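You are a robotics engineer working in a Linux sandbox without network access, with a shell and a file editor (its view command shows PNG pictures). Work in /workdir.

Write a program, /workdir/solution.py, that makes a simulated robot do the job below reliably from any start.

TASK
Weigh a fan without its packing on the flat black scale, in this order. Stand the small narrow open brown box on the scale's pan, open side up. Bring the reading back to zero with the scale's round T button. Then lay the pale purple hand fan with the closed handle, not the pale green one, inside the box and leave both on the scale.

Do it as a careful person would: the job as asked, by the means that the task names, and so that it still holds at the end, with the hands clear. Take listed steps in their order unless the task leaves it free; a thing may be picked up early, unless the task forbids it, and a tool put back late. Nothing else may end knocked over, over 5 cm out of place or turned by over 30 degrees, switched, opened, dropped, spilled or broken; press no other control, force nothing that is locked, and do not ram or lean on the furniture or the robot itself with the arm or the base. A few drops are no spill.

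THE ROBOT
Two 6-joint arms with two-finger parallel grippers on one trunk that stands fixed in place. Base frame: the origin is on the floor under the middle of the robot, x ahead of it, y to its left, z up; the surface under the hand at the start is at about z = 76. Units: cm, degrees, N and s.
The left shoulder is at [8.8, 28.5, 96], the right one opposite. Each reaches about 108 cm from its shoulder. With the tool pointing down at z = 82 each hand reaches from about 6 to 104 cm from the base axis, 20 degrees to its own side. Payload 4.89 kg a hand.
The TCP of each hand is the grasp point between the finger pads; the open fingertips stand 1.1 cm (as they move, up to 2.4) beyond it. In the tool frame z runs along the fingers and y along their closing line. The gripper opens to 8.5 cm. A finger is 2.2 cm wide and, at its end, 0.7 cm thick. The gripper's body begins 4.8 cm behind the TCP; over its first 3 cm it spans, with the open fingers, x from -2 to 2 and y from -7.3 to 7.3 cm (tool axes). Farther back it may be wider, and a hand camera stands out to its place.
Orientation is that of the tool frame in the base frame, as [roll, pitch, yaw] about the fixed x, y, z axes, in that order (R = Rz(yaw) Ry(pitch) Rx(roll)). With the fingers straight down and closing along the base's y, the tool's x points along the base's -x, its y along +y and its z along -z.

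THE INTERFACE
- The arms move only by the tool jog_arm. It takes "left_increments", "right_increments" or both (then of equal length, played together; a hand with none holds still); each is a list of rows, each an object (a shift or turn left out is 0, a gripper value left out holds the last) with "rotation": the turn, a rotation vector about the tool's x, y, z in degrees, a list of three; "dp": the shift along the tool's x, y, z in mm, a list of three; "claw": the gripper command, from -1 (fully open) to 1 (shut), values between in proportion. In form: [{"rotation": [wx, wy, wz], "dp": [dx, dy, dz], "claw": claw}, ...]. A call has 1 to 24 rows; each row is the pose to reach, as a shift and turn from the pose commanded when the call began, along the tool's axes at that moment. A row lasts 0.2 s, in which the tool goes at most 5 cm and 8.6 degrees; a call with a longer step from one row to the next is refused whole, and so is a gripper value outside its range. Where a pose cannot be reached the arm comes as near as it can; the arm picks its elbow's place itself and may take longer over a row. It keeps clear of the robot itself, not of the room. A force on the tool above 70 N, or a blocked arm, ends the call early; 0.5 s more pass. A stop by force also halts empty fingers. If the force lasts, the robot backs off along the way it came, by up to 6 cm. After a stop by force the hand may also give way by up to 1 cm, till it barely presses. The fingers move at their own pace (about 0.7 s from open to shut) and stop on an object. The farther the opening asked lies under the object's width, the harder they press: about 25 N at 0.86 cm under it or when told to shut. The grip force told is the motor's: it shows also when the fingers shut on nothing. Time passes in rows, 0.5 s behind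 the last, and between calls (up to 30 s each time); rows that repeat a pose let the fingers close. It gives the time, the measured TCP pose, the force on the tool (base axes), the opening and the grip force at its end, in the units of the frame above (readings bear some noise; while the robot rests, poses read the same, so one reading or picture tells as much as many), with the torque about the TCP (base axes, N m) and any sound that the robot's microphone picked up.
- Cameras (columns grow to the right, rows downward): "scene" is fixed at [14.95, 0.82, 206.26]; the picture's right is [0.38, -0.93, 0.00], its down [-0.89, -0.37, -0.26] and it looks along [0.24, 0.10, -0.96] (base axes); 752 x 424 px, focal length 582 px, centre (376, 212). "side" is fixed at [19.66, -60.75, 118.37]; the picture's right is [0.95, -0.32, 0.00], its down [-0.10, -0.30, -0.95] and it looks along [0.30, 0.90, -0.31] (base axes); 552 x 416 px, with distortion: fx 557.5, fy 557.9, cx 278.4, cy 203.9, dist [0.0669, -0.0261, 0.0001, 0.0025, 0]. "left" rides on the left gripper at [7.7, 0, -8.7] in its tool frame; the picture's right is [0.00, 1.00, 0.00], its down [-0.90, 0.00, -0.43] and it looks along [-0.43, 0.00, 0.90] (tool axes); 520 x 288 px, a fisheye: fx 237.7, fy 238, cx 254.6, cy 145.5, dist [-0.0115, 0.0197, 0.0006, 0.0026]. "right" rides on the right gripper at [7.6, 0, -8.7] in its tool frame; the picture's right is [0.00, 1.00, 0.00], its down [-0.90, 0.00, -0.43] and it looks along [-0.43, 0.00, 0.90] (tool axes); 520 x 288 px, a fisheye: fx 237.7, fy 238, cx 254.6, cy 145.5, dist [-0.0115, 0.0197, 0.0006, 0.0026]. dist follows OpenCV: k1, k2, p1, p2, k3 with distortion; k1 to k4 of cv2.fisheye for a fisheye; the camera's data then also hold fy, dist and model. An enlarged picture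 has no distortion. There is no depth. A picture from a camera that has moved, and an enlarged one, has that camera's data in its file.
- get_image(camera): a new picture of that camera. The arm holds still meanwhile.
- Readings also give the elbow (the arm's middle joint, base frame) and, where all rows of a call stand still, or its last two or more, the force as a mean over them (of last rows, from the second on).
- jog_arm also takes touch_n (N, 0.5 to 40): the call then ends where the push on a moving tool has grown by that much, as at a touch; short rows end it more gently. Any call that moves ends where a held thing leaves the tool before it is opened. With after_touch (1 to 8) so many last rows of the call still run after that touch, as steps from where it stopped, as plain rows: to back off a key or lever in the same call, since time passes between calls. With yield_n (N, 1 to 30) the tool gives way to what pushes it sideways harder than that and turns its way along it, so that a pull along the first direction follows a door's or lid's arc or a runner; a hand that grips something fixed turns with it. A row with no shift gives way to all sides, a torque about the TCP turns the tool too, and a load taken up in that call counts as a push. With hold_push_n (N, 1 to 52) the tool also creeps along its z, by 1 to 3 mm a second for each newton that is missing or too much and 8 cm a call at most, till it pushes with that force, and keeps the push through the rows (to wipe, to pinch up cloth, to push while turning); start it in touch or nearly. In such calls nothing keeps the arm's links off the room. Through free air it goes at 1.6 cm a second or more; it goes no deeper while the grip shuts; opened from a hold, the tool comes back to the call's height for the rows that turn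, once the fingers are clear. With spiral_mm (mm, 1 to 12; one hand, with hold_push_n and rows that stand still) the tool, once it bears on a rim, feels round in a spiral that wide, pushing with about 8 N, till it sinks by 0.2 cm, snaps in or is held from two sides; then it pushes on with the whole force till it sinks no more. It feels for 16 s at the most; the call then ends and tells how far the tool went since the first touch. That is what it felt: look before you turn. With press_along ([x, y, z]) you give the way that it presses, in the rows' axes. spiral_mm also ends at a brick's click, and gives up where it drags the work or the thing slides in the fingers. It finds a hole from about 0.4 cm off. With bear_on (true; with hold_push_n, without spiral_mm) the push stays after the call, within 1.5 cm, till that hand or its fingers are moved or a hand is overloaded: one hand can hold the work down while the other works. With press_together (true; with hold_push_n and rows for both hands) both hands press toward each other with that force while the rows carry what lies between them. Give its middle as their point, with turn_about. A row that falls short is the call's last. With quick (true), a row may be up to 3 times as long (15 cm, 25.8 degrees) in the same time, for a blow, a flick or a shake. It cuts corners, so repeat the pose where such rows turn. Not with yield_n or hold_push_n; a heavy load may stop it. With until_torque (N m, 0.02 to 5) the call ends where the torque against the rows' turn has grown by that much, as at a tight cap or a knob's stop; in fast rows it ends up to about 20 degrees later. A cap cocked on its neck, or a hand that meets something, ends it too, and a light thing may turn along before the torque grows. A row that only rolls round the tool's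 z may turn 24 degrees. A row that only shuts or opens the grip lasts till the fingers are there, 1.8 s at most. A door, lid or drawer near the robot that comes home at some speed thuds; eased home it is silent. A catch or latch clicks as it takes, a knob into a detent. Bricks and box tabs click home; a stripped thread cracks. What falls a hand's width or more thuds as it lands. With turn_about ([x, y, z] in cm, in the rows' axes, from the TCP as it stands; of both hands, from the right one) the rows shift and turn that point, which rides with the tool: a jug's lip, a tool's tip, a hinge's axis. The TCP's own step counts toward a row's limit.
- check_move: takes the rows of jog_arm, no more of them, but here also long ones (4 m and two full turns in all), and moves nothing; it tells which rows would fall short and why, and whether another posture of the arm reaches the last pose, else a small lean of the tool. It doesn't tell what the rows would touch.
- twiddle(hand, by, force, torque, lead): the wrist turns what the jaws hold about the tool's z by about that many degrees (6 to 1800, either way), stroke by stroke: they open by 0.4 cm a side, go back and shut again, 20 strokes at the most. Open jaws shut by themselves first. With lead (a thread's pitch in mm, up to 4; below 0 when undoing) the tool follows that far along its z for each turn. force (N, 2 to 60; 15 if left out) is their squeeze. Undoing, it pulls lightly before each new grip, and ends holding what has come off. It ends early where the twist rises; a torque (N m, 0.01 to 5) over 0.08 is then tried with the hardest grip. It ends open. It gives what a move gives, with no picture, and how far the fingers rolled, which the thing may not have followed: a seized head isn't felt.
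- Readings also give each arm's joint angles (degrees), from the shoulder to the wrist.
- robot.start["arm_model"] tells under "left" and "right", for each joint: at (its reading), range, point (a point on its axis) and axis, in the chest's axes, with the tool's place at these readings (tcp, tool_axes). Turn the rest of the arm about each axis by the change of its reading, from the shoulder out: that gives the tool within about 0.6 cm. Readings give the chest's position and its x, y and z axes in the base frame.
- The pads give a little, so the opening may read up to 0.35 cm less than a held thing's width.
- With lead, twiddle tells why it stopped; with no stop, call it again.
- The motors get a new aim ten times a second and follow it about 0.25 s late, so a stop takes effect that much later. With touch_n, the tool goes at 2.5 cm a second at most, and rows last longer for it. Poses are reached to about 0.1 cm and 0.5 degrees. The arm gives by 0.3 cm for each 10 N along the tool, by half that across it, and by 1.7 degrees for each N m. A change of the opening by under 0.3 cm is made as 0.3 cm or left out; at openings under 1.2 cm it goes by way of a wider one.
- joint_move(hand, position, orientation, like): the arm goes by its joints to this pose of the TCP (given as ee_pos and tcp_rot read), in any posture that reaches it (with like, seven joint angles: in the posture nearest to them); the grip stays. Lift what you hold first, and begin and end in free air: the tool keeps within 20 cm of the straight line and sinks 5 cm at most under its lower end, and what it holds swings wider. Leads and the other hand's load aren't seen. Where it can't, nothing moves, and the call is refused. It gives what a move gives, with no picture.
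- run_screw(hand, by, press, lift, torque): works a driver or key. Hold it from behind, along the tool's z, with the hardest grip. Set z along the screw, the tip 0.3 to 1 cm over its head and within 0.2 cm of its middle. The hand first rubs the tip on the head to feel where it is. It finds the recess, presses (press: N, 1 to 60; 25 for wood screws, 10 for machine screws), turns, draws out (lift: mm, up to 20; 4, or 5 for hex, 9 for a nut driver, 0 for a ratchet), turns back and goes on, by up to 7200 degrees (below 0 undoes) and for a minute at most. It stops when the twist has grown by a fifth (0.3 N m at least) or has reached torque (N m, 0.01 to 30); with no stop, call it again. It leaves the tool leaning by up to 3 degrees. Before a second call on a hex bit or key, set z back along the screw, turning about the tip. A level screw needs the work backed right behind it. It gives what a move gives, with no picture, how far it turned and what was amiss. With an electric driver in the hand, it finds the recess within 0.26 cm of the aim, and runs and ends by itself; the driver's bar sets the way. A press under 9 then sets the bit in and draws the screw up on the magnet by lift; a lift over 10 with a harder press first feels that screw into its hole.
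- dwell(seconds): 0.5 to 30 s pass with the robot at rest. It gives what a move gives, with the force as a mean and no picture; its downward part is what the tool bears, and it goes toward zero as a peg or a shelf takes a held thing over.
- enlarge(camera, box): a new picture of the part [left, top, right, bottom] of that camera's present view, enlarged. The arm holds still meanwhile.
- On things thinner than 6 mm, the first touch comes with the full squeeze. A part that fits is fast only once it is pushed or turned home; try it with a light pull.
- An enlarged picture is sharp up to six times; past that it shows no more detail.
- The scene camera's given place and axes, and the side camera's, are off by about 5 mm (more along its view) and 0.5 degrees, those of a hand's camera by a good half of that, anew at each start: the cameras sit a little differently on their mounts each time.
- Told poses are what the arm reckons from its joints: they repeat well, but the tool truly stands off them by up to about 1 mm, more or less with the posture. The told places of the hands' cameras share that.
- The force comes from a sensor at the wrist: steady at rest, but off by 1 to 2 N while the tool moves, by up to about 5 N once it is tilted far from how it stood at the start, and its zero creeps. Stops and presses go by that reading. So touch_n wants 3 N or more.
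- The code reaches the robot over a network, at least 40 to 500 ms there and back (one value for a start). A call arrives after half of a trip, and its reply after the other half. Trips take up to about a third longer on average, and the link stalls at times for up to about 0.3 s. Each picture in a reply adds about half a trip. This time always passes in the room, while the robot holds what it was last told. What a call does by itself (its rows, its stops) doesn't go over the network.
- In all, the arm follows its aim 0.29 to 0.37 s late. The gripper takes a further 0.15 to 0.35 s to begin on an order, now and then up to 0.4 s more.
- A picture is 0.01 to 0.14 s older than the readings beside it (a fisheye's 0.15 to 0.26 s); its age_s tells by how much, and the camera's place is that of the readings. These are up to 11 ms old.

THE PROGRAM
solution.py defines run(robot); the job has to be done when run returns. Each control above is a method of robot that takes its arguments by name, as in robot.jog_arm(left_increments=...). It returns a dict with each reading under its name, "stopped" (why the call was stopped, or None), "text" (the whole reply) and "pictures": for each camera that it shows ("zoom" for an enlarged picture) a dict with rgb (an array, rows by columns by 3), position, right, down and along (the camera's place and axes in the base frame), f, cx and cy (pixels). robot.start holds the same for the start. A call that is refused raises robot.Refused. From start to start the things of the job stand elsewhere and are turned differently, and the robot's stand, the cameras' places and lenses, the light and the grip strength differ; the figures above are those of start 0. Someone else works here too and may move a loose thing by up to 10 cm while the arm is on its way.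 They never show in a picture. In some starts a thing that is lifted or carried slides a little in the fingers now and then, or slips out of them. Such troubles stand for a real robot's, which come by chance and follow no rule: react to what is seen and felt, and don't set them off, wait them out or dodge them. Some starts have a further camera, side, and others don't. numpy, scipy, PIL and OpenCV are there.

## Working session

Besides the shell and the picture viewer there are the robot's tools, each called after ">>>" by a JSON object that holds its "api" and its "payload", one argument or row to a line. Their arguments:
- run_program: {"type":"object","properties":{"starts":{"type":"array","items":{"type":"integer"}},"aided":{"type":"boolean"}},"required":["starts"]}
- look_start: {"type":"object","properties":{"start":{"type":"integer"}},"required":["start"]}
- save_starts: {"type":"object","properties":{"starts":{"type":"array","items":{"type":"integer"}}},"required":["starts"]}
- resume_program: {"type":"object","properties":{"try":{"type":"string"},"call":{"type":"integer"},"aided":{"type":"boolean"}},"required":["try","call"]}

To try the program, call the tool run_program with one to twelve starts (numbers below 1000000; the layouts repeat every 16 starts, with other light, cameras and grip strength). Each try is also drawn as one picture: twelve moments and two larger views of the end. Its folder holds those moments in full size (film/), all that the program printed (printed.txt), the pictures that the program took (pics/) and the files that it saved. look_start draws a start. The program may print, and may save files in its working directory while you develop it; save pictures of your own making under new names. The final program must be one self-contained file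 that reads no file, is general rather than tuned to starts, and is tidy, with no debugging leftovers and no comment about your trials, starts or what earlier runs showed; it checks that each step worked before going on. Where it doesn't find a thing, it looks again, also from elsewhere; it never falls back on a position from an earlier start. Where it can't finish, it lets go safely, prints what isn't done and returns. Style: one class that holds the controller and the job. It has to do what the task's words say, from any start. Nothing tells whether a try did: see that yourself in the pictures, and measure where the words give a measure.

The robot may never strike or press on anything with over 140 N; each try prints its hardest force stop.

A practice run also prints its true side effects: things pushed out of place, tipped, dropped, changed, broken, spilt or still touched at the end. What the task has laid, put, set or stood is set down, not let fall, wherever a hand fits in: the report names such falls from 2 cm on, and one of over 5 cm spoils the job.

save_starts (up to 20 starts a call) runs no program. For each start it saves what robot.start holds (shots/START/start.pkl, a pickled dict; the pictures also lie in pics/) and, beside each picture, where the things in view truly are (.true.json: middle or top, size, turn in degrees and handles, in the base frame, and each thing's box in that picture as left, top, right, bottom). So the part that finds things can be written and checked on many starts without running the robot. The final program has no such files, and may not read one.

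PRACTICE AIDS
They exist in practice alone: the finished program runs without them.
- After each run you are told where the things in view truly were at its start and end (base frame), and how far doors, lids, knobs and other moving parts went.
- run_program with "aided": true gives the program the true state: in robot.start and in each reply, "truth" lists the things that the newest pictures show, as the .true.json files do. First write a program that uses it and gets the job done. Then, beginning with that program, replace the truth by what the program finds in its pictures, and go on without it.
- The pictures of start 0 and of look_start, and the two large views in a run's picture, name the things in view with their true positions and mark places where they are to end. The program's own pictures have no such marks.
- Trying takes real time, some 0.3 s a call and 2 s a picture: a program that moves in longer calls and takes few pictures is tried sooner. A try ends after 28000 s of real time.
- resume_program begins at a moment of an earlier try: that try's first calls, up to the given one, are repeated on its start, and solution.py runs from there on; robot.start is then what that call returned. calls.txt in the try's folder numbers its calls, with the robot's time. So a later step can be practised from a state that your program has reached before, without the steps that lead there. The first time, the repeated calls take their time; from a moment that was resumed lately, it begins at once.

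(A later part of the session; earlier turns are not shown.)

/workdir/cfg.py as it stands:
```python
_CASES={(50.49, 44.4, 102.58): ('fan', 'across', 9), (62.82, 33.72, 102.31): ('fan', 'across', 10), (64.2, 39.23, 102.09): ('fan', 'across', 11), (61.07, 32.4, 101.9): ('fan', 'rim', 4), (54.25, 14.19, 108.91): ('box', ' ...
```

```bash
cd /workdir && ls && wc -l main.py solution.py && cat build.sh && sed -n 1,330p main.py
```

```text
aided1.py
base_dev.py
build.sh
cases.py
cfg.py
colors.py
data.py
disp.pkl
ed.py
hook_drop.py
lg.sh
main.py
mont.py
old
pics
replay.py
rp.py
runs
shots
show.py
solution.py
src
start0
summ.py
t1.py
t10.py
t11.py
t12.py
t13.py
t2.py
t3.py
t4.py
t5.py
t6.py
t7.py
t8.py
t9.py
tools_truth.py
vdev.py
view
wrap_dev.py
  838 main.py
  891 solution.py
 1729 total
cat /workdir/main.py /workdir/wrap_dev.py "$@" > /workdir/solution.py; cd /workdir; python -c "import solution"
"""Weigh a fan without its packing: box on the scale, tare, purple fan into the box.

The job runs in rounds. Each round looks at the scale, the box and the fan, which checks the step
before, and takes the step that their state calls for. A check that fails within a step raises
RuntimeError; the hand then lets go safely and the next round starts from what the cameras show.

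Things are found by fitting the outline of a simple solid model to colour maps of the pictures.
Lengths are in cm and angles in degrees. A pose is a 4 x 4 matrix in the base frame.
"""
from itertools import islice, takewhile
from operator import itemgetter

import cv2
import numpy as np
from numpy.linalg import inv, norm
from scipy.ndimage import gaussian_filter1d
from scipy.spatial.transform import Rotation


def frame(position=(0, 0, 0), yaw=0.0, pitch=0.0, roll=0.0):
    """A pose from a position and turns about the fixed axes."""
    pose = np.eye(4)
    pose[:3, :3] = Rotation.from_euler("xyz", [roll, pitch, yaw], degrees=True).as_matrix()
    pose[:3, 3] = position
    return pose


def turned(rotation_vector):
    """A pose from a rotation vector."""
    pose = np.eye(4)
    pose[:3, :3] = Rotation.from_rotvec(rotation_vector, degrees=True).as_matrix()
    return pose


def turn_of(pose):
    """The rotation vector of a pose."""
    return Rotation.from_matrix(pose[:3, :3]).as_rotvec(degrees=True)


def pointing_down(position, heading):
    """A tool pose with the fingers down and the hand camera looking toward heading."""
    return frame(position, yaw=heading, pitch=180)


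def raised(pose, height):
    return frame((0, 0, height)) @ pose


def at_height(pose, z):
    return raised(pose, z - pose[2, 3])


def transform(pose, points):
    return np.asarray(points, float) @ pose[:3, :3].T + pose[:3, 3]


def yaw_of(pose):
    """The yaw of a thing or the heading of the tool."""
    return np.degrees(np.arctan2(-pose[0, 1], pose[1, 1]))


def tilt_of(pose):
    """The angle between a pose's z axis and straight up."""
    return np.degrees(np.arccos(np.clip(pose[2, 2], -1, 1)))


def wrap(angle):
    return (angle + 180) % 360 - 180


def close(a, b, distance, angle):
    return norm(a[:3, 3] - b[:3, 3]) < distance and norm(turn_of(inv(a) @ b)) < angle


def ramp(value, low, high):
    """A soft threshold: 0 at low, 1 at high."""
    return np.clip((value - low) / (high - low), 0, 1)


def rectangle(x, y):
    return np.array([[x[0], y[0]], [x[1], y[0]], [x[1], y[1]], [x[0], y[1]]], float)


def circle(radius):
    angles = np.radians(np.arange(0, 360, 15))
    return radius * np.stack([np.cos(angles), np.sin(angles)], 1)


def prism(shape, *heights):
    """The points of a flat shape at each of the heights."""
    return np.array([[x, y, z] for z in heights for x, y in np.reshape(shape, (-1, 2))])


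def rolled(thing, angle):
    """A turn about the long axis through a thing's middle."""
    return frame(thing["middle"], roll=angle) @ inv(frame(thing["middle"]))


def resting(thing, pose, z):
    """The pose, moved up or down so that the thing rests on a surface at height z."""
    points = np.vstack(thing["parts"])
    return raised(pose, z + points[:, 2].min() - transform(pose, points)[:, 2].min())


def grips(roll, point, headings, width):
    """Ways to grip a thing from above, at a point of it, when it lies rolled by so much."""
    return [{"pose": frame(point, roll=-roll) @ pointing_down((0, 0, 0), heading),
             "roll": roll, "width": width} for heading in headings]


def best_match(view, pattern):
    """How well a pattern is found in a view, up to 1, and the index of its middle there."""
    scores = cv2.matchTemplate(view, cv2.GaussianBlur(pattern, (0, 0), 1), cv2.TM_CCOEFF_NORMED)
    corner = np.unravel_index(np.argmax(scores), scores.shape)
    return scores[corner], tuple(corner + np.array(pattern.shape) // 2)


# The robot and its bench.
HAND, IDLE_HAND = "left", "right"
PARKED = (42, -48, 112)  # where the idle hand is out of the way
ARM_CENTRE, ARM_REACH = np.array([6, 42]), 90  # the circle on the bench that the hand covers
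EASY_HEADING = -40  # the tool's heading with the wrist near the middle of its range
OPEN = 8.5
BENCH_Z = 76.0
BENCH_MIDDLE = (55, 5)
MAT_COLOUR = np.float32([51, 118, 94])
CLEAR_Z, LOOK_Z = BENCH_Z + 20, BENCH_Z + 30
LOOK_HEADINGS = (-90, 0, 75)
LOOKOUTS = [(38, 20), (58, 10), (38, -15), (58, 40)]  # together they overlook the bench

# The things. Each has its origin on its underside and its x along its length: toward the back
# of the scale, and from the fan's head to its handle.
#   parts: convex solids              marks: the borders of dark patches on the top
#   colour: the map that shows it     fill: the share of its outline that has this colour
#   floor: how high a load rests      rolls: ways it may lie after a fall
#   grips: tool poses in its frame    squeeze: how far under its width the fingers are sent
SCALE_HEIGHT = 1.8
SCALE = {
    "name": "scale", "colour": "grey", "fill": 0.8, "middle": (0, 0, 1), "floor": SCALE_HEIGHT,
    "parts": [prism(rectangle((-9, 9), (-6.5, 6.5))[:, None] + circle(2), 0.3, SCALE_HEIGHT)],
    "marks": [], "rolls": (),
}
BOX_HEIGHT = 7.0
BOX = {
    "name": "box", "colour": "brown", "fill": 0.9, "middle": (0, 0, 3.5), "floor": 0.4,
    "parts": [prism(rectangle((-8.8, 8.8), (-3.7, 3.7)), 0, BOX_HEIGHT)],
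    "marks": [], "rolls": (30, 60, 90), "squeeze": 0.75,
    "grips": [*grips(0, (0, 0, 5), [0, 180], 7.35), *grips(180, (0, 0, 2), [0, 180], 7.35),
              *grips(90, (0, 2.9, 3.5), [0, 180], 7), *grips(-90, (0, -2.9, 3.5), [0, 180], 7)],
}
FAN = {
    "name": "purple fan", "colour": "pale", "fill": 0.6, "middle": (5.05, 0, 2.5),
    "parts": [np.vstack([prism(circle(2.6), 0), prism(circle(2.68), 6.1)]),
              prism(rectangle((2, 12.8), (-1.45, 1.45)), 0, 3.3)],
    "marks": [prism(circle(2.2), 6.2), prism(rectangle((4.3, 7.3), (-0.8, 0.8)), 3.4)],
    "rolls": (45, 90, 180, -90, -45), "squeeze": 1.1,
    "grips": [*grips(0, (0, 0, 5.8), [90, -90], 5.4), *grips(180, (5, 0, 0.8), [0, 180], 2.9),
              *grips(90, (0, 0.4, 4.9), [90], 5.4), *grips(-90, (0, -0.4, 4.9), [-90], 5.4)],
}
STACK = [SCALE, BOX, FAN]
TOPPLE = 55  # a thing set down with this much lean rocks over onto its next side

# The face of the scale.
PAN = frame((1.8, 0, SCALE_HEIGHT))
DISPLAY = frame((-8.6, 0, SCALE_HEIGHT))
BUTTON_HEIGHT = 0.3
LETTER_T = np.zeros((31, 31), np.float32)
LETTER_T[4:8, 6:25] = LETTER_T[4:27, 13:18] = 1
LONE_ZERO = cv2.ellipse(np.zeros((71, 125), np.float32), (80, 35), (15, 25), 0, 0, 360, 1, 10)

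HALF_TURN = frame(yaw=180)
SCORE = itemgetter(0)
STEPS = ["stand the box on the pan", "bring the reading to zero", "lay the purple fan in the box"]
ROUNDS = 16


class FanWeigher:
    """The controller and the job."""

    def __init__(self, robot):
        self.robot = robot
        self.reading = robot.start  # the reply to the last move
        self.view = None  # the last picture
        self.overview = None  # the scene camera's first picture
        self.camera_shift = None  # how far the hand camera is off its given place, in tool axes
        self.seen = {}  # the pose of each thing, by name
        self.button = None  # the top of the T button in the scale's frame
        self.held = self.grip = self.in_hand = None  # a thing, its grip, its pose in the tool
        self.stood = self.tared = False
        self.to_do = STEPS

    # ---------------------------------------------------------------- moving

    def tool(self, hand=HAND):
        roll, pitch, yaw = self.reading[f"{hand}_tcp_rot"]
        return frame(self.reading[f"{hand}_ee_pos"], yaw, pitch, roll)

    def gap(self):
        return self.reading[f"{HAND}_finger_gap"]

    @staticmethod
    def fingertips(gap):
        """How far the fingertips stand beyond the TCP."""
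        return np.interp(gap, [0, 3, 5.4, 7.4, OPEN], [2.35, 2.3, 2.05, 1.55, 1.1])

    def gripper(self):
        """Convex solids that enclose the fingers and their links."""
        tip, y = self.fingertips(self.gap()), self.gap() / 2
        finger = prism(rectangle((-1.1, 1.1), (y, y + 1.4)), tip, tip - 3.8)
        links = np.vstack([prism(rectangle((-2, 2), (y, y + 3.1)), tip - 3.8),
                           prism(rectangle((-2, 2), (0, 7.3)), -8)])
        return [transform(self.tool(), part * (1, side, 1))
                for part in (finger, links) for side in (1, -1)]

    @staticmethod
    def wrist(tool):
        """About how far a tool pose turns the wrist from the middle of its range."""
        return wrap(yaw_of(tool) - EASY_HEADING)

    def handier(self, pose, tool_in_pose):
        """The pose or its half turn, whichever suits the wrist better."""
        return min(pose, pose @ HALF_TURN, key=lambda p: abs(self.wrist(p @ tool_in_pose)))

    def jog(self, rows, hand=HAND, **options):
        """Play rows, and keep track of what is held."""
        self.reading = self.robot.jog_arm(**{f"{hand}_increments": rows}, **options)
        if self.held:
            name = self.held["name"]
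            self.seen[name] = self.tool() @ self.in_hand
            told = "left the tool" in (self.reading["stopped"] or "")
            if told or self.gap() < self.grip["width"] - 0.45:
                self.held = None
                raise RuntimeError(f"the {name} slipped out of the fingers")

    def fingers(self, gap):
        self.jog([{"claw": 1 - 2 * min(gap, OPEN) / OPEN}] * 3)

    def move(self, goal, step=4.0, touch=None, hand=HAND):
        """Go straight to a pose, by a step a row. False if a touch of so many newtons ends it."""
        start = self.tool(hand)
        shift = goal[:3, 3] - start[:3, 3]
        swing = self.wrist(goal) - self.wrist(start)
        lean = turn_of(inv(frame(yaw=swing) @ start) @ goal)
        count = int(max(norm(shift) / step, (abs(swing) + norm(lean)) / 7.5)) + 1
        attitude = turned(turn_of(start))
        path = [frame(start[:3, 3] + shift * k, swing * k) @ attitude @ turned(lean * k)
                for k in np.arange(1, count + 1) / count] + [goal] * 2
        for first in range(0, len(path), 24):
            changes = [inv(self.tool(hand)) @ pose for pose in path[first:first + 24]]
            rows = [{"dp": (change[:3, 3] * 10).tolist(), "rotation": turn_of(change).tolist()}
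                    for change in changes]
            self.jog(rows, hand, **({"touch_n": touch} if touch else {}))
            if self.reading["stopped"]:
                if touch:
                    return False
                raise RuntimeError(self.reading["stopped"])
        if not close(self.tool(hand), goal, 1, 3):
            raise RuntimeError("the arm fell short of its goal")
        return True

    def travel(self, goal, z=LOOK_Z):
        """Go to a height, across, and from there to a pose."""
        for pose in (at_height(self.tool(), z), at_height(goal, z), goal):
            if not close(self.tool(), pose, 0.5, 2):
                self.move(pose)

    def hover(self, point, heading, z=LOOK_Z):
        """Go high above a point, or as near to that as the arm easily comes."""
        offset = np.asarray(point[:2]) - ARM_CENTRE
        place = ARM_CENTRE + offset * min(1, (ARM_REACH - 9) / norm(offset))
        across = np.clip(self.tool()[2, 3], CLEAR_Z, LOOK_Z)
        self.travel(pointing_down((*place, z), heading), across)

    def lower(self, contact, force=4, step=0.3):
        """Creep down to a touch, and return how far above the expected pose it came."""
        for _ in range(4):
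            before = self.tool()
            if self.move(raised(contact, -1.2), step, force):
                raise RuntimeError("nothing was felt where a surface should be")
            early = self.tool()[2, 3] - contact[2, 3]
            if early < 0.5 or close(before, self.tool(), 0.4, 5):
                break
        return early

    # ---------------------------------------------------------------- pictures

    def picture(self, camera=HAND):
        raw = self.robot.get_image(camera=camera)["pictures"][camera]
        self.view = self.develop(raw, camera, self.mat_colour(raw["rgb"]))
        return self.view

    def look(self, point, heading, z=LOOK_Z):
        """A picture from above a point."""
        self.hover(point, heading, z)
        return self.picture()

    def enlarged(self, centre, radius):
        """The part of the last picture around a point."""
        pixels = np.clip(self.project(self.view, prism(circle(radius), 0) + centre),
                         0, self.view["rgb"].shape[1::-1])
        box = [int(v) for v in (*pixels.min(0), *pixels.max(0))]
        raw = self.robot.enlarge(camera=self.view["camera"], box=box)["pictures"]["zoom"]
        return self.develop(raw, self.view["camera"], self.view["mat"])

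    @staticmethod
    def mat_colour(rgb):
        """The colour of the green mat, which tells the exposure and the colour cast."""
        pixels = rgb[::3, ::3].reshape(-1, 3).astype(np.float32)
        red, green, blue = pixels.T
        mat = pixels[(green > 1.35 * red) & (green > 0.95 * blue) & (green > 45)]
        return np.median(mat, 0) if len(mat) > 100 else MAT_COLOUR

    def develop(self, raw, camera, mat):
        """Add colour maps, the calibrated camera place and the solids that block the view."""
        gain = MAT_COLOUR / mat
        rgb = cv2.GaussianBlur(raw["rgb"].astype(np.float32), (0, 0), 0.6) * gain[1]
        red, green, blue = cv2.split(np.log(rgb + 6))
        cast = np.log(gain[1] / gain[2])
        red, blue = red - green + cast, blue - green - cast
        value = rgb.max(2)
        pic = dict(raw, camera=camera, mat=mat, light=green, purple=red + blue, blockers=[])
        pic["not mat"] = ramp(red, -0.55, -0.2)
        pic["brown"] = ramp(red - blue, 0.1, 0.35) * ramp(value, 20, 45)
        pic["grey"] = pic["not mat"] * (1 - ramp(pic["brown"], 0.5, 1))
        pic["pale"] = pic["not mat"] * ramp(red - blue, 0.3, 0.1) * ramp(value, 45, 80)
        if camera == HAND:
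            pic["blockers"] = self.gripper()
            if self.camera_shift is not None:
                pic["position"] = raw["position"] + self.tool()[:3, :3] @ self.camera_shift
        return pic
```

```bash
cd /workdir && sed -n 330,900p main.py
```

```text
        return pic

    @staticmethod
    def flatten(pic, points):
        """Points as an ideal pinhole camera with focal length 1 would see them."""
        rays = np.asarray(points) - pic["position"]
        depth = np.maximum(rays @ pic["along"], 0.5)
        return np.stack([rays @ pic["right"] / depth, rays @ pic["down"] / depth], -1)

    def project(self, pic, points):
        """The pixels at which points show."""
        flat = self.flatten(pic, points)
        if pic.get("model") == "fisheye":
            radius = norm(flat, axis=-1, keepdims=True) + 1e-9
            angle = np.arctan(radius)
            flat = flat / radius * angle * np.polyval([*pic["dist"][::-1], 1], angle ** 2)
        return flat * [pic["f"], pic.get("fy", pic["f"])] + [pic["cx"], pic["cy"]]

    def sample(self, pic, layer, points):
        """A map's values at a 2-D array of points; NaN where the picture doesn't show them."""
        pixels = np.float32(self.project(pic, points) - 0.5)
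        values = cv2.remap(pic[layer], pixels, None, cv2.INTER_LINEAR, borderValue=np.nan)
        values[norm(self.flatten(pic, points), axis=-1) > 2] = np.nan
        return values

    def top_view(self, pic, layer, pose, half_x, half_y, cell):
        """A map resampled on the pose's x-y plane with x up, and the point of each cell."""
        x, y = np.meshgrid(np.arange(half_x, -half_x - cell / 2, -cell),
                           np.arange(half_y, -half_y - cell / 2, -cell), indexing="ij")
        points = transform(pose, np.stack([x, y, 0 * x], -1))
        return self.sample(pic, layer, points), points

    # ---------------------------------------------------------------- fitting models

    def silhouette(self, pic, solid):
        """The corners of a convex solid that make its outline, in order."""
        hull = cv2.convexHull(np.float32(self.flatten(pic, solid)), returnPoints=False)
        return solid[hull[:, 0]]

    def others(self, things, last):
        """Those things before the last one that have been seen, with their poses."""
        before = takewhile(lambda thing: thing is not last, things)
        return [(thing, self.seen[thing["name"]]) for thing in before if thing["name"] in self.seen]

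    def hidden(self, pic, thing, points, own_parts=()):
        """Which points lie behind the gripper, other parts or the things that go on top."""
        solids = [*own_parts, *pic["blockers"]]
        for other, pose in self.others(reversed(STACK), thing):
            solids += [transform(pose, part) for part in other["parts"]]
        result = np.zeros(len(points), bool)
        for solid in solids:
            rays = self.silhouette(pic, solid) - pic["position"]
            inward = np.cross(rays, np.roll(rays, -1, 0))
            result |= ((points - pic["position"]) @ inward.T > 0).all(1)
        return result

    @staticmethod
    def along_loop(pic, loop):
        """Evenly spaced points on a convex loop, and directions out of it across the view."""
        sides = np.roll(loop, -1, 0) - loop
        lengths = norm(sides, axis=1)
        ends = np.cumsum(lengths)
        stations = np.arange(0.2, ends[-1], 0.4)
        side = np.searchsorted(ends, stations)
        points = loop[side] + sides[side] * (1 - (ends[side] - stations) / lengths[side])[:, None]
        normals = np.cross(sides[side], points - pic["position"])
        normals /= norm(normals, axis=1, keepdims=True) + 1e-9
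        return points, normals * np.sign(np.sum(normals * (points - loop.mean(0)), 1))[:, None]

    def edges(self, pic, thing, pose, reach):
        """Seek the model's visible edges in the picture, within reach of where they should be.

        Each row holds a model point, its normal, and the offset and strength of the edge found.
        """
        solids = [transform(pose, part) for part in thing["parts"]]
        loops = [(self.silhouette(pic, solid), thing["colour"], -1, solids[:i] + solids[i + 1:])
                 for i, solid in enumerate(solids)]
        to_camera = pic["position"] - transform(pose, thing["middle"])
        if to_camera @ pose[:3, 2] > 0.4 * norm(to_camera):
            loops += [(transform(pose, mark), "light", 1, []) for mark in thing["marks"]]
        blur = max(1.2 * norm(to_camera) / pic["f"], reach / 8)
        offsets = np.linspace(-1, 1, 65) * (reach + 2 * blur)
        sigma = blur / (offsets[1] - offsets[0])
        rows = []
        for loop, layer, sign, others in loops:
            points, normals = self.along_loop(pic, loop)
            lines = self.sample(pic, layer, points[:, None] + offsets[:, None] * normals[:, None])
            steps = gaussian_filter1d(lines, sigma, order=1, mode="nearest")
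            steps = np.tanh(np.nan_to_num(steps) * sign * sigma * 4)
            best = np.argmax(steps * (1 - 0.5 * (offsets / offsets[-1]) ** 2), 1)
            strength = np.maximum(steps[np.arange(len(best)), best], 0)
            visible = ~self.hidden(pic, thing, points + 0.2 * normals, others)
            rows.append(np.column_stack([points, normals, offsets[best], strength])[visible])
        return np.vstack(rows)

    def fit(self, pics, thing, pose, ways=(0, 1, 5), reach=2.5):
        """Move a pose onto the thing's edges. Ways 0 to 2 are shifts, 3 to 5 turns (x, y, z)."""
        ways = list(ways)
        damping = np.diag(np.array([0.02, 0.02, 0.02, 0.5, 0.5, 0.5])[ways])
        for within in np.maximum(reach * 0.75 ** np.arange(12), 0.3):
            rows = np.vstack([self.edges(pic, thing, pose, within) for pic in pics])
            middle = transform(pose, thing["middle"])
            normals, offsets, strength = rows[:, 3:6], rows[:, 6], rows[:, 7]
            slopes = np.hstack([normals, np.cross(rows[:, :3] - middle, normals)])[:, ways]
            change = np.zeros(6)
            for spread in (0.6, 0.35, 0.2):
                misses = (offsets - slopes @ change[ways]) / max(spread * within, 0.1)
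                weighted = slopes.T * strength ** 2 / (1 + misses ** 2)
                change[ways] = np.linalg.solve(weighted @ slopes + damping, weighted @ offsets)
            turn = turned(np.degrees(change[3:]))
            pose = frame(middle + change[:3]) @ turn @ frame(-middle) @ pose
        return pose

    def inside(self, pic, thing, pose, layer):
        """A map's values within the visible part of the thing."""
        values = []
        for part in thing["parts"]:
            loop, _ = self.along_loop(pic, self.silhouette(pic, transform(pose, part)))
            points = np.vstack([loop + (loop.mean(0) - loop) * k for k in (0.2, 0.45, 0.7)])
            visible = ~self.hidden(pic, thing, points)
            values.append(self.sample(pic, layer, points[None])[0, visible])
        return np.nan_to_num(np.concatenate(values))

    def support(self, pics, thing, pose):
        """How well the pictures bear a pose out, from 0 to 1: edges in place, the right colour."""
        scores = []
        for pic in pics:
            slack = 0.12 + 0.8 * norm(pose[:3, 3] - pic["position"]) / pic["f"]
            offsets, strength = self.edges(pic, thing, pose, 2 * slack)[:, 6:].T
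            score = np.sum((abs(offsets) < slack) & (strength > 0.3)) / max(len(offsets), 90)
            fill = self.inside(pic, thing, pose, thing["colour"])
            score *= ramp(fill.sum() / max(len(fill), 1), thing["fill"] - 0.4, thing["fill"])
            if thing is FAN and score > 0:
                body = self.inside(pic, thing, pose, "purple")[fill >= 0.9 * fill.max()]
                score *= ramp(np.median(body), -0.1, -0.02)  # rules out the green fan
            scores.append(score)
        return np.mean(scores)

    def blobs(self, pic, thing, centre, radius, roll=0, z=BENCH_Z):
        """Rough poses near a centre where the picture has the footprint of a resting thing.

        The best places come first, each with the thing either way round.
        """
        cell = 0.5
        rest = resting(thing, rolled(thing, roll), z)
        middle = transform(rest, thing["middle"])
        view, points = self.top_view(pic, thing["colour"], frame((*centre[:2], middle[2] + 1)),
                                     radius + 14, radius + 14, cell)
        view = np.nan_to_num(view, nan=0.3)
        view[self.hidden(pic, thing, points.reshape(-1, 3)).reshape(view.shape)] = 0.6
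        poses = [frame(yaw=yaw) @ frame(middle * (-1, -1, 0)) @ rest for yaw in range(0, 360, 10)]
        matches = []
        for pose in poses:
            foot = np.zeros((73, 73), np.float32)
            for part in thing["parts"]:
                corners = np.int32(np.round(36 - transform(pose, part)[:, 1::-1] / cell))
                cv2.fillConvexPoly(foot, cv2.convexHull(corners), 1)
            around = cv2.dilate(foot, cv2.getStructuringElement(cv2.MORPH_ELLIPSE, (11, 11))) - foot
            matches.append(cv2.filter2D(view, -1, foot / foot.sum() - around / around.sum()))
        best, which = np.max(matches, 0), np.argmax(matches, 0)
        best[norm(points[..., :2] - centre[:2], axis=-1) > radius] = 0
        for _ in range(4):
            peak = np.unravel_index(np.argmax(best), best.shape)
            for index in (which[peak], which[peak] - len(poses) // 2):
                yield frame(points[peak] * (1, 1, 0)) @ poses[index]
            best[norm(points - points[peak], axis=-1) < 8] = 0

    # ---------------------------------------------------------------- finding things

    def ground(self, thing, point):
        """The height at which a thing rests at a point: on the bench, the scale or in the box."""
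        return BENCH_Z + sum(
            other["floor"] for other, pose in self.others(STACK, thing)
            if all(abs(transform(inv(pose), point)[:2]) < other["parts"][0].max(0)[:2]))

    def settle(self, pic, thing, pose, reach):
        """Fit a resting thing; gives support and pose. An uncalibrated camera may be off in z."""
        pose = resting(thing, pose, self.ground(thing, transform(pose, thing["middle"])))
        pose = self.fit([pic], thing, pose, reach=reach)
        if pic["camera"] != HAND or self.camera_shift is None:
            nearer = self.fit([pic], thing, pose, (0, 1, 2, 5), 0.6)
            pose = nearer if close(nearer, pose, 3, 10) else pose
        return self.support([pic], thing, pose), pose

    def search(self, pic, thing, centre=BENCH_MIDDLE, radius=60, guesses=()):
        """Likely poses of the thing near a centre and within reach, the best first."""
        guesses = [*guesses, *self.blobs(pic, thing, centre, radius)]
        found = sorted((self.settle(pic, thing, pose, 2.5) for pose in guesses), key=SCORE)
        return [pose for score, pose in reversed(found)
                if score > 0.3 and norm(pose[:2, 3] - ARM_CENTRE) < ARM_REACH]

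    def tumbled(self, pics, thing, centre, level):
        """The best support and pose for a thing that may lie in any way; level ones go first."""
        guesses = list(level)
        for roll in (0, *thing["rolls"]):
            for z in (BENCH_Z, BENCH_Z + BOX_HEIGHT):
                guesses += islice(self.blobs(pics[-1], thing, centre, 12, roll, z), 2)
        free = [self.fit(pics, thing, self.fit(pics, thing, pose, (0, 1, 2, 5)), range(6))
                for pose in guesses]
        return max(((self.support(pics, thing, pose) - penalty, pose)
                    for poses, penalty in ((level, 0), (free, 0.08)) for pose in poses), key=SCORE)

    def leads(self, thing):
        """Where to look: at the last sight of a thing, then wherever wider views suggest it."""
        if thing["name"] in self.seen:
            yield self.seen[thing["name"]]
        else:
            yield from self.search(self.overview, thing)[:1]
        for lookout in LOOKOUTS:
            yield from self.search(self.look(lookout, 0, LOOK_Z + 10), thing)
            yield from self.search(self.picture("scene"), thing)

    def sightings(self, thing):
        """Follow the leads, and yield each pose that looks from above bear out."""
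        visited = []
        for lead in self.leads(thing):
            middle = transform(lead, thing["middle"])
            if any(norm(middle[:2] - place) < 4 for place in visited):
                continue
            visited.append(middle[:2])
            pics, level = [], []
            for heading in self.headings():
                found = self.search(self.look(middle, heading), thing, middle, 14, [lead])
                if found:
                    middle = transform(found[0], thing["middle"])
                if norm(middle[:2] - self.tool()[:2, 3]) > 3:
                    self.look(middle, heading)
                pics.append(self.enlarged(middle, 15))
                if found:
                    score, pose = self.settle(pics[-1], thing, found[0], 1)
                    level.append(pose)
                    if score > 0.85:
                        yield pose
            score, pose = self.tumbled(pics, thing, middle, level)
            if score > 0.6:
                yield pose
        raise RuntimeError(f"the {thing['name']} wasn't found")

    def headings(self):
        """The directions to look from, the nearest to the present one first."""
        return sorted(LOOK_HEADINGS, key=lambda heading: abs(wrap(heading - yaw_of(self.tool()))))

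    def confirm(self, thing):
        """Refine a thing's pose in the last picture; it has to be where it was seen."""
        before = self.seen[thing["name"]]
        pose = self.fit([self.view], thing, before, reach=1.2)
        if self.support([self.view], thing, pose) < 0.55 or not close(pose, before, 0.7, 4):
            raise RuntimeError(f"the {thing['name']} isn't where it was seen")
        self.seen[thing["name"]] = pose
        return pose

    def hollow(self, box):
        """Whether the last picture shows the shaded inside where this pose has the opening."""
        view, _ = self.top_view(self.view, "light", box @ frame((0, 0, BOX_HEIGHT)), 8, 2.8, 0.2)
        return np.ptp(np.nanpercentile(view, [2, 90])) > 0.35

    def find_opening(self, outline):
        """The box has much the same outline on any of its long sides: tell which one is open."""
        poses = [outline @ rolled(BOX, roll) for roll in (0, 90, 180, -90)]
        up, *sides, _ = sorted(poses, key=tilt_of)
        if self.hollow(up):
            return up
        near, far = sorted(sides, key=lambda pose: pose[:3, 2] @ frame(yaw=EASY_HEADING)[:3, 0])
        x, y = near[:2, 2]
        self.look(transform(near, (0, 0, BOX_HEIGHT + 10)), np.degrees(np.arctan2(-y, -x)))
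        return near if self.hollow(near) else far

    # ---------------------------------------------------------------- the scale

    def find_button(self, scale):
        """How well a white T shows beside the display of a scale at this pose, and where."""
        row = raised(scale @ DISPLAY, BUTTON_HEIGHT)
        view, points = self.top_view(self.enlarged(row[:3, 3], 9), "light", row, 2, 8, 0.04)
        score, index = best_match(np.exp(np.nan_to_num(view)), LETTER_T)
        return score, points[index]

    def locate_scale(self):
        """Find the scale and its T button, which also tells front from back."""
        for outline in self.sightings(SCALE):
            for scale in sorted((outline, outline @ HALF_TURN), key=lambda pose: -pose[0, 0]):
                score, button = self.find_button(scale)
                if score > 0.8:
                    self.seen["scale"], self.button = scale, transform(inv(scale), button)
                    return

    def calibrate(self):
        """Find the hand camera's true place on its mount from two views of the scale."""
        scale = self.seen["scale"]
        equations, places = [], []
        for heading in (EASY_HEADING + 55, EASY_HEADING - 55):
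            self.look(scale[:3, 3], heading)
            pic = self.enlarged(scale[:3, 3], 16)
            pose = self.fit([pic], SCALE, scale, (0, 1, 2, 5))
            if self.support([pic], SCALE, pose) < 0.7:
                raise RuntimeError("the scale doesn't show clearly")
            equations.append(np.hstack([-self.tool()[:3, :3], np.eye(3, 2)]))
            places.append(pose[:3, 3] - (0, 0, BENCH_Z))
        shift = np.linalg.lstsq(np.vstack(equations), np.hstack(places), rcond=None)[0][:3]
        if norm(shift) > 2.5:
            raise RuntimeError("two views of the scale disagree")
        self.camera_shift = shift

    def display_ink(self):
        """A map of the dark strokes on the display."""
        display = self.seen["scale"] @ DISPLAY
        pic = self.enlarged(display[:3, 3], 5)
        view, _ = self.top_view(pic, "light", display, 1.8, 3.6, 0.025)
        return cv2.morphologyEx(np.exp(np.nan_to_num(view)), cv2.MORPH_BLACKHAT, np.ones((21, 21)))

    def reads_zero(self):
        """Whether the display shows a lone zero. Glare calls for another view."""
        ink, headings = self.display_ink(), self.headings()
        while np.percentile(ink, 98) < 35:
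            if not headings:
                raise RuntimeError("the display can't be read")
            self.look(self.seen["scale"][:3, 3], headings.pop())
            ink = self.display_ink()
        return best_match(ink, LONE_ZERO)[0] > 0.85

    # ---------------------------------------------------------------- handling

    def pick(self, thing):
        """Grip a located thing from as nearly above as can be, after a last look from close by."""
        pose = self.seen[thing["name"]]
        grip = max(thing["grips"], key=lambda option: tilt_of(pose @ option["pose"])
                   - abs(self.wrist(pose @ option["pose"])) / 100)
        self.travel(pose @ grip["pose"] @ frame((0, 0, -7)))
        self.picture()
        goal = self.confirm(thing) @ grip["pose"]
        self.move(goal @ frame((0, 0, -4)))
        if not self.move(goal, 0.5, touch=4):
            raise RuntimeError(f"the fingers met something on their way to the {thing['name']}")
        self.fingers(grip["width"] - thing["squeeze"])
        if abs(self.gap() - grip["width"]) > 0.4:
            raise RuntimeError(f"the fingers didn't close on the {thing['name']}")
        self.held, self.grip, self.in_hand = thing, grip, inv(grip["pose"])

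    def release(self, margin=0.45):
        """Open the fingers by a margin, draw them out and open them wide."""
        self.held = None
        self.fingers(self.gap() + margin)
        self.move(self.tool() @ frame((0, 0, -5)), 0.6)
        self.fingers(OPEN)

    def fan_in_hand(self):
        """Measure how the fan hangs in the fingers; gives the tool's pose in the fan's frame."""
        fan = self.fit([self.picture()], FAN, self.seen["purple fan"], range(6), 2)
        hold = inv(fan) @ self.tool()
        if self.support([self.view], FAN, fan) < 0.55 or 180 - tilt_of(hold) > 13:
            raise RuntimeError("the fan has slid too far in the fingers")
        self.seen["purple fan"], self.in_hand = fan, inv(hold)
        return hold

    def free_spot(self):
        """An empty place on the mat, if possible between the scale and the working arm."""
        wish = transform(self.seen["scale"], (-24, 18, 0))
        view, points = self.top_view(self.picture("scene"), "not mat", frame(wish), 45, 45, 1)
        room = cv2.distanceTransform(np.uint8(view < 0.5), cv2.DIST_L2, 5)
        merit = np.minimum(room, 13) - 0.1 * norm(points - wish, axis=-1)
        return points[np.unravel_index(np.argmax(merit), merit.shape)]

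    def set_aside(self):
        """Put what is held down on the mat; a tipped thing so that it rocks toward upright."""
        thing, roll = self.held, self.grip["roll"]
        carry_z = max(self.tool()[2, 3], CLEAR_Z)
        self.move(at_height(self.tool(), carry_z))
        spot = self.free_spot()
        lean = frame(roll=roll - TOPPLE * np.sign(roll)) @ inv(frame(thing["middle"]))
        goals = [resting(thing, frame(spot, yaw) @ lean, BENCH_Z) @ self.grip["pose"]
                 for yaw in (0, 180)]
        # A leaning tool should point to the left, which keeps the wrist high above the bench.
        goal = max(goals, key=lambda tool: tool[1, 2] - abs(self.wrist(tool)) / 360)
        self.travel(raised(goal, 6), carry_z)
        self.lower(goal)
        self.release(OPEN)

    def let_go(self):
        """Get the hand empty and up, clear of everything."""
        if self.held:
            self.set_aside()
        elif self.gap() < OPEN - 0.2:
            self.release()
        self.hover(self.tool()[:3, 3], yaw_of(self.tool()))

    # ---------------------------------------------------------------- the job

    def prepare(self):
        """Park the idle hand, find the scale and calibrate the hand camera on it."""
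        self.move(at_height(self.tool(IDLE_HAND), PARKED[2]), hand=IDLE_HAND)
        self.move(pointing_down(PARKED, 0), hand=IDLE_HAND)
        self.overview = self.picture("scene")
        self.locate_scale()
        self.calibrate()

    def survey(self):
        """See where the three things are now. Ends with the scale in view."""
        self.seen["purple fan"] = next(self.sightings(FAN))
        self.seen["box"] = self.find_opening(next(self.sightings(BOX)))
        scale = next(self.sightings(SCALE))
        same_way = scale[:3, 0] @ self.seen["scale"][:3, 0] > 0
        self.seen["scale"] = scale if same_way else scale @ HALF_TURN

    def box_on_pan(self):
        """Whether the box stands open side up, crosswise in the middle of the pan."""
        box = inv(self.seen["scale"] @ PAN) @ self.seen["box"]
        return norm(box[:3, 3]) < 2.2 and tilt_of(box) < 6 and abs(box[0, 0]) < 0.3

    def fan_in_box(self):
        fan = transform(inv(self.seen["box"]) @ self.seen["purple fan"], np.vstack(FAN["parts"]))
        return np.all(abs(fan) < BOX["parts"][0].max(0) + 0.5)

    def fan_on_mat(self):
        fan = self.seen["purple fan"]
        return tilt_of(fan) < 5 and fan[2, 3] < BENCH_Z + 1

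    def stand_box(self):
        """Stand the box crosswise on the pan, where it leaves the display and the button free."""
        self.stood = self.tared = False
        self.pick(BOX)
        scale, hold = self.seen["scale"], self.grip["pose"]
        goal = self.handier(scale @ PAN @ frame(yaw=90), hold) @ hold
        above = raised(goal, 6.5)
        # Coming in from the front keeps the box away from what stands beside the scale.
        self.travel(frame(-20 * scale[:3, 0]) @ above, above[2, 3])
        self.move(above)
        if self.lower(goal) > 3.5:
            raise RuntimeError("the box met something above the pan")
        self.release(OPEN)
        self.stood = True

    def tare(self):
        """Press the T button with the shut fingers, and see that the reading is zero."""
        finger = pointing_down((0, 0, self.fingertips(0)), 0)
        press = self.handier(self.seen["scale"] @ frame(self.button), finger) @ finger
        self.travel(raised(press, 8), CLEAR_Z)
        self.picture()
        self.confirm(SCALE)
        self.fingers(0)
        self.move(raised(press, 1.5))
        self.lower(press, force=6, step=0.15)
        self.move(raised(press, 10))
        self.fingers(OPEN)
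        self.picture()
        if not self.reads_zero():
            raise RuntimeError("the reading didn't go back to zero")
        self.tared = True

    def lay_fan(self):
        """Hold the fan by its head, level it over the box and lower it to the box's floor."""
        self.pick(FAN)
        box = self.seen["box"]
        carry_z = box[2, 3] + BOX_HEIGHT + 3.5 + self.grip["pose"][2, 3]
        self.move(at_height(self.tool(), carry_z))
        head = frame((-FAN["middle"][0], 0, BOX["floor"]))
        hold = head @ self.fan_in_hand()
        self.move(at_height(self.handier(box, hold) @ hold, carry_z))
        hold = head @ self.fan_in_hand()
        box = self.handier(self.confirm(BOX), hold)
        self.move(at_height(box @ hold, carry_z))
        if not self.move(raised(box @ hold, 3.2), 0.5, touch=4):
            raise RuntimeError("the fan met the rim of the box")
        # With the handle against its end of the box there is room for a finger behind the head.
        goal = box @ frame((1, 0, 0)) @ hold
        self.move(raised(goal, 3.2), 0.3)
        if self.lower(goal) > 1.5:
            raise RuntimeError("the fan didn't reach the floor of the box")
        self.release()

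    def advance(self):
        """Look at the bench and take the step that it calls for."""
        if self.camera_shift is None:
            self.prepare()
        self.survey()
        if not (self.fan_on_mat() or self.fan_in_box()):
            self.pick(FAN)
            self.set_aside()
        elif tilt_of(self.seen["box"]) > 40:
            self.to_do = STEPS
            self.pick(BOX)
            self.set_aside()
        elif not (self.stood and self.box_on_pan()):
            self.to_do = STEPS
            self.stand_box()
        elif not self.fan_in_box():
            self.to_do = STEPS[1:]
            if not (self.tared and self.reads_zero()):
                self.tare()
            self.to_do = STEPS[2:]
            self.lay_fan()
        elif self.reads_zero():
            raise RuntimeError("the scale doesn't show the fan's weight")
        else:
            self.to_do = []

    def run(self):
        """Do the job, and end with the hand empty and clear whether it is done or not."""
        for rounds_left in range(ROUNDS, -1, -1):
            try:
                self.let_go()
                if not self.to_do or not rounds_left:
                    break
                self.advance()
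            except (RuntimeError, self.robot.Refused) as trouble:
                print(f"Trouble: {trouble}.")
        print(f"Not done: {'; '.join(self.to_do)}." if self.to_do else "Done.")


def run(robot):
    FanWeigher(robot).run()
```

```bash
cd /workdir && sh build.sh && cat wrap_dev.py && cat hook_drop.py && cat cases.py && cat summ.py
```

```text
# ---- development wrapper
import pickle as _pk, time as _tm, sys as _sys
class _Proxy:
    def __init__(s, r):
        s.r=r; s.start=r.start; s.Refused=r.Refused; s.rec=[('start',{},r.start)]; s.log=open('log.txt','w'); s.truth=None; s.hook=None
    def say(s,*a): print(*a,file=s.log); s.log.flush()
    def __getattr__(s,name):
        def call(**kw):
            fake=s.hook(s,name,kw) if s.hook else None
            r=getattr(s.r,name)(**kw)
            if fake: r=dict(r,stopped=fake)
            s.rec.append((name,kw,r))
            if 'left_ee_pos' in r:
                s.say(len(s.rec)-1,name,'t',r['t'],r['left_ee_pos'],r['left_tcp_rot'],'F',r['left_contact_force'],'gap',r['left_finger_gap'],(r['stopped'] or '')[:80],[x for x in r['text'].split('\n') if x.startswith('heard')] or '')
            else:
                tr=[(t['name'][-5:],t['centre'],t['yaw'],t['tilt']) for t in r.get('truth') or [] if t['name'] in('fan box','finished fan','bench scale') and 'centre' in t and t['centre'][1]<70]
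                s.say(len(s.rec)-1,name,kw,tr if tr!=s.truth else ''); s.truth=tr
            return r
        return call
def _fmt(x):
    if isinstance(x,np.ndarray) and x.shape==(4,4): return '<%.2f %.2f %.2f y%.1f t%.0f>'%(*x[:3,3],yaw_of(x),tilt_of(x))
    if isinstance(x,np.ndarray): return str(np.round(x,2))
    if isinstance(x,dict): return x.get('name','pic')
    if isinstance(x,(list,tuple)): return '['+' '.join(_fmt(y) for y in (x if len(x)>3 or (len(x) and isinstance(x[0],(bool,np.bool_))) else x[:2]))+']'
    if isinstance(x,(float,np.floating)): return '%.2f'%x
    return str(x)
def _trace(name):
    f=getattr(FanWeigher,name)
    def g(self,*a,**k):
        t=_tm.process_time()
        try: r=f(self,*a,**k)
        except RuntimeError as e:
            self.robot.say('   !!',name,_fmt(a),e); raise
        extra=''
        if name=='settle' and a[3]>1: return r
        if name=='calibrate': extra=_fmt(self.camera_shift)
        if name=='hollow': extra=_fmt(np.ptp(np.nanpercentile(self.top_view(self.view,'light',a[0]@frame((0,0,7)),8,2.8,.2)[0],[2,90])))
        if name=='confirm': extra=_fmt(self.support([self.view],a[0],r))
        if name=='fan_in_hand': extra=_fmt([self.support([self.view],FAN,self.seen['purple fan']),self.seen['purple fan']])
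        if name=='display_ink':
            self.robot.say('   >> ink [] -> %.2f/%.0f 0.0s'%(best_match(r,LONE_ZERO)[0],np.percentile(r,98))); return r
        self.robot.say('   >>',name,_fmt(a),'->',_fmt(r),extra,'%.1fs'%(_tm.process_time()-t)); return r
    setattr(FanWeigher,name,g)
for _n in 'settle tumbled display_ink confirm calibrate find_button lower fan_in_hand pick free_spot set_aside hollow find_opening'.split():
    if hasattr(FanWeigher,_n): _trace(_n)
_HOOK=None
def run(robot):
    p=_Proxy(robot); w=FanWeigher(p); p.w=w; p.hook=_HOOK
    try: w.run()
    finally:
        _pk.dump(p.rec,open('rec.pkl','wb')); print('t',w.reading['t'],len(p.rec),'calls')

class _Stop(BaseException): pass
_st={'done':False}
def _HOOK(p,name,kw):
    w=p.w; what,mode,k=_CASES[min(_CASES,key=lambda c:norm(np.array(c)-p.start['left_ee_pos']))]
    if _st['done']:
        if len(p.rec)>_st['done']+170: raise _Stop()
        return
    if name!='jog_arm' or not w.held or what not in w.held['name']: return
    rows=kw['left_increments']; d=np.array(rows[-1].get('dp',[0,0,0]))/10
    if mode in('down','rim'):
        if 'touch_n' not in kw: return
    elif mode=='lift': pass
    elif norm(d[:2])<5 or norm(transform(w.tool(),d)[:2]-w.seen['scale'][:2,3])>10: return
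    k=min(k,len(rows)-1); rows=(rows+rows[-1:]*3)[:k+4]
    if mode!='rim': rows[k]=dict(rows[k],claw=1-2*(w.gap()+0.3)/8.5)
    kw['left_increments']=rows; _st['done']=len(p.rec); p.say('   ** DROP at row',k,'of',len(rows))
    return 'touch' if mode=='rim' else 'the held thing left the tool'
_run=run
def run(robot):
    try: _run(robot)
    except _Stop: print('stopped by the hook')
import sys,pickle,os
c={}
for a in sys.argv[1:]:
    s,what,mode,k=a.split(','); c[tuple(pickle.load(open(f'/workdir/shots/{s}/start.pkl','rb'))['left_ee_pos'])]=(what,mode,int(k))
assert len(c)==len(sys.argv)-1
open('/workdir/cfg.py','w').write('_CASES=%r\n'%c); os.system('sh /workdir/build.sh hook_drop.py cfg.py')
import sys,glob,re
for f in sorted(sum([glob.glob(f'/workdir/runs/{p}*/log.txt') for p in sys.argv[1:]],[])):
    out=[]
    for l in open(f):
        m=re.match(r'\s+>> (\w+) \[(.*?)\] -> (.*) [\d.]+s$',l.rstrip())
        if l.startswith('   !!'): out.append('!!'+l.split()[1])
        if 'DROP' in l: out=['DROP'+l.split()[4]]; first=True
        if 'get_image' in l and globals().get('first'): out.append(' '.join(re.findall(r"'(?:n box|d fan)', (.*?)\)",l)[:2]).replace(', ',',')); first=False
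        if not m: continue
        n,a,r=m.groups(); th='F' if 'fan' in a else 'B' if 'box' in a else 'S'
        if n=='settle': out.append(th+r[1:5].lstrip('0'))
        if n=='tumbled': out.append('TUMB'+th+r[1:5]+re.search(r' t\d+',r).group())
        if n=='confirm': out.append('c'+th+r.split()[-1].lstrip('0'))
        if n=='find_button': out.append('T'+r[1:5].lstrip('0'))
        if n=='glyphs': out.append('g'+''.join(x[0] for x in r.strip('[] ').split()))
        if n=='ink': out.append('z'+r.strip().lstrip('0'))
        if n=='set_aside': out.append('ASIDE')
        if n=='hollow': out.append('o'+r.split()[-1].lstrip('0'))
        if n=='lower': out.append('L'+r.strip())
        if n=='fan_in_hand': out.append('h'+re.search(r'\[([\d.]+)',r).group(1).lstrip('0')+re.findall(r' (t\d+)',r)[-1])
    print(f.split('/')[-2][4:].replace('start',''),' '.join(out))
```

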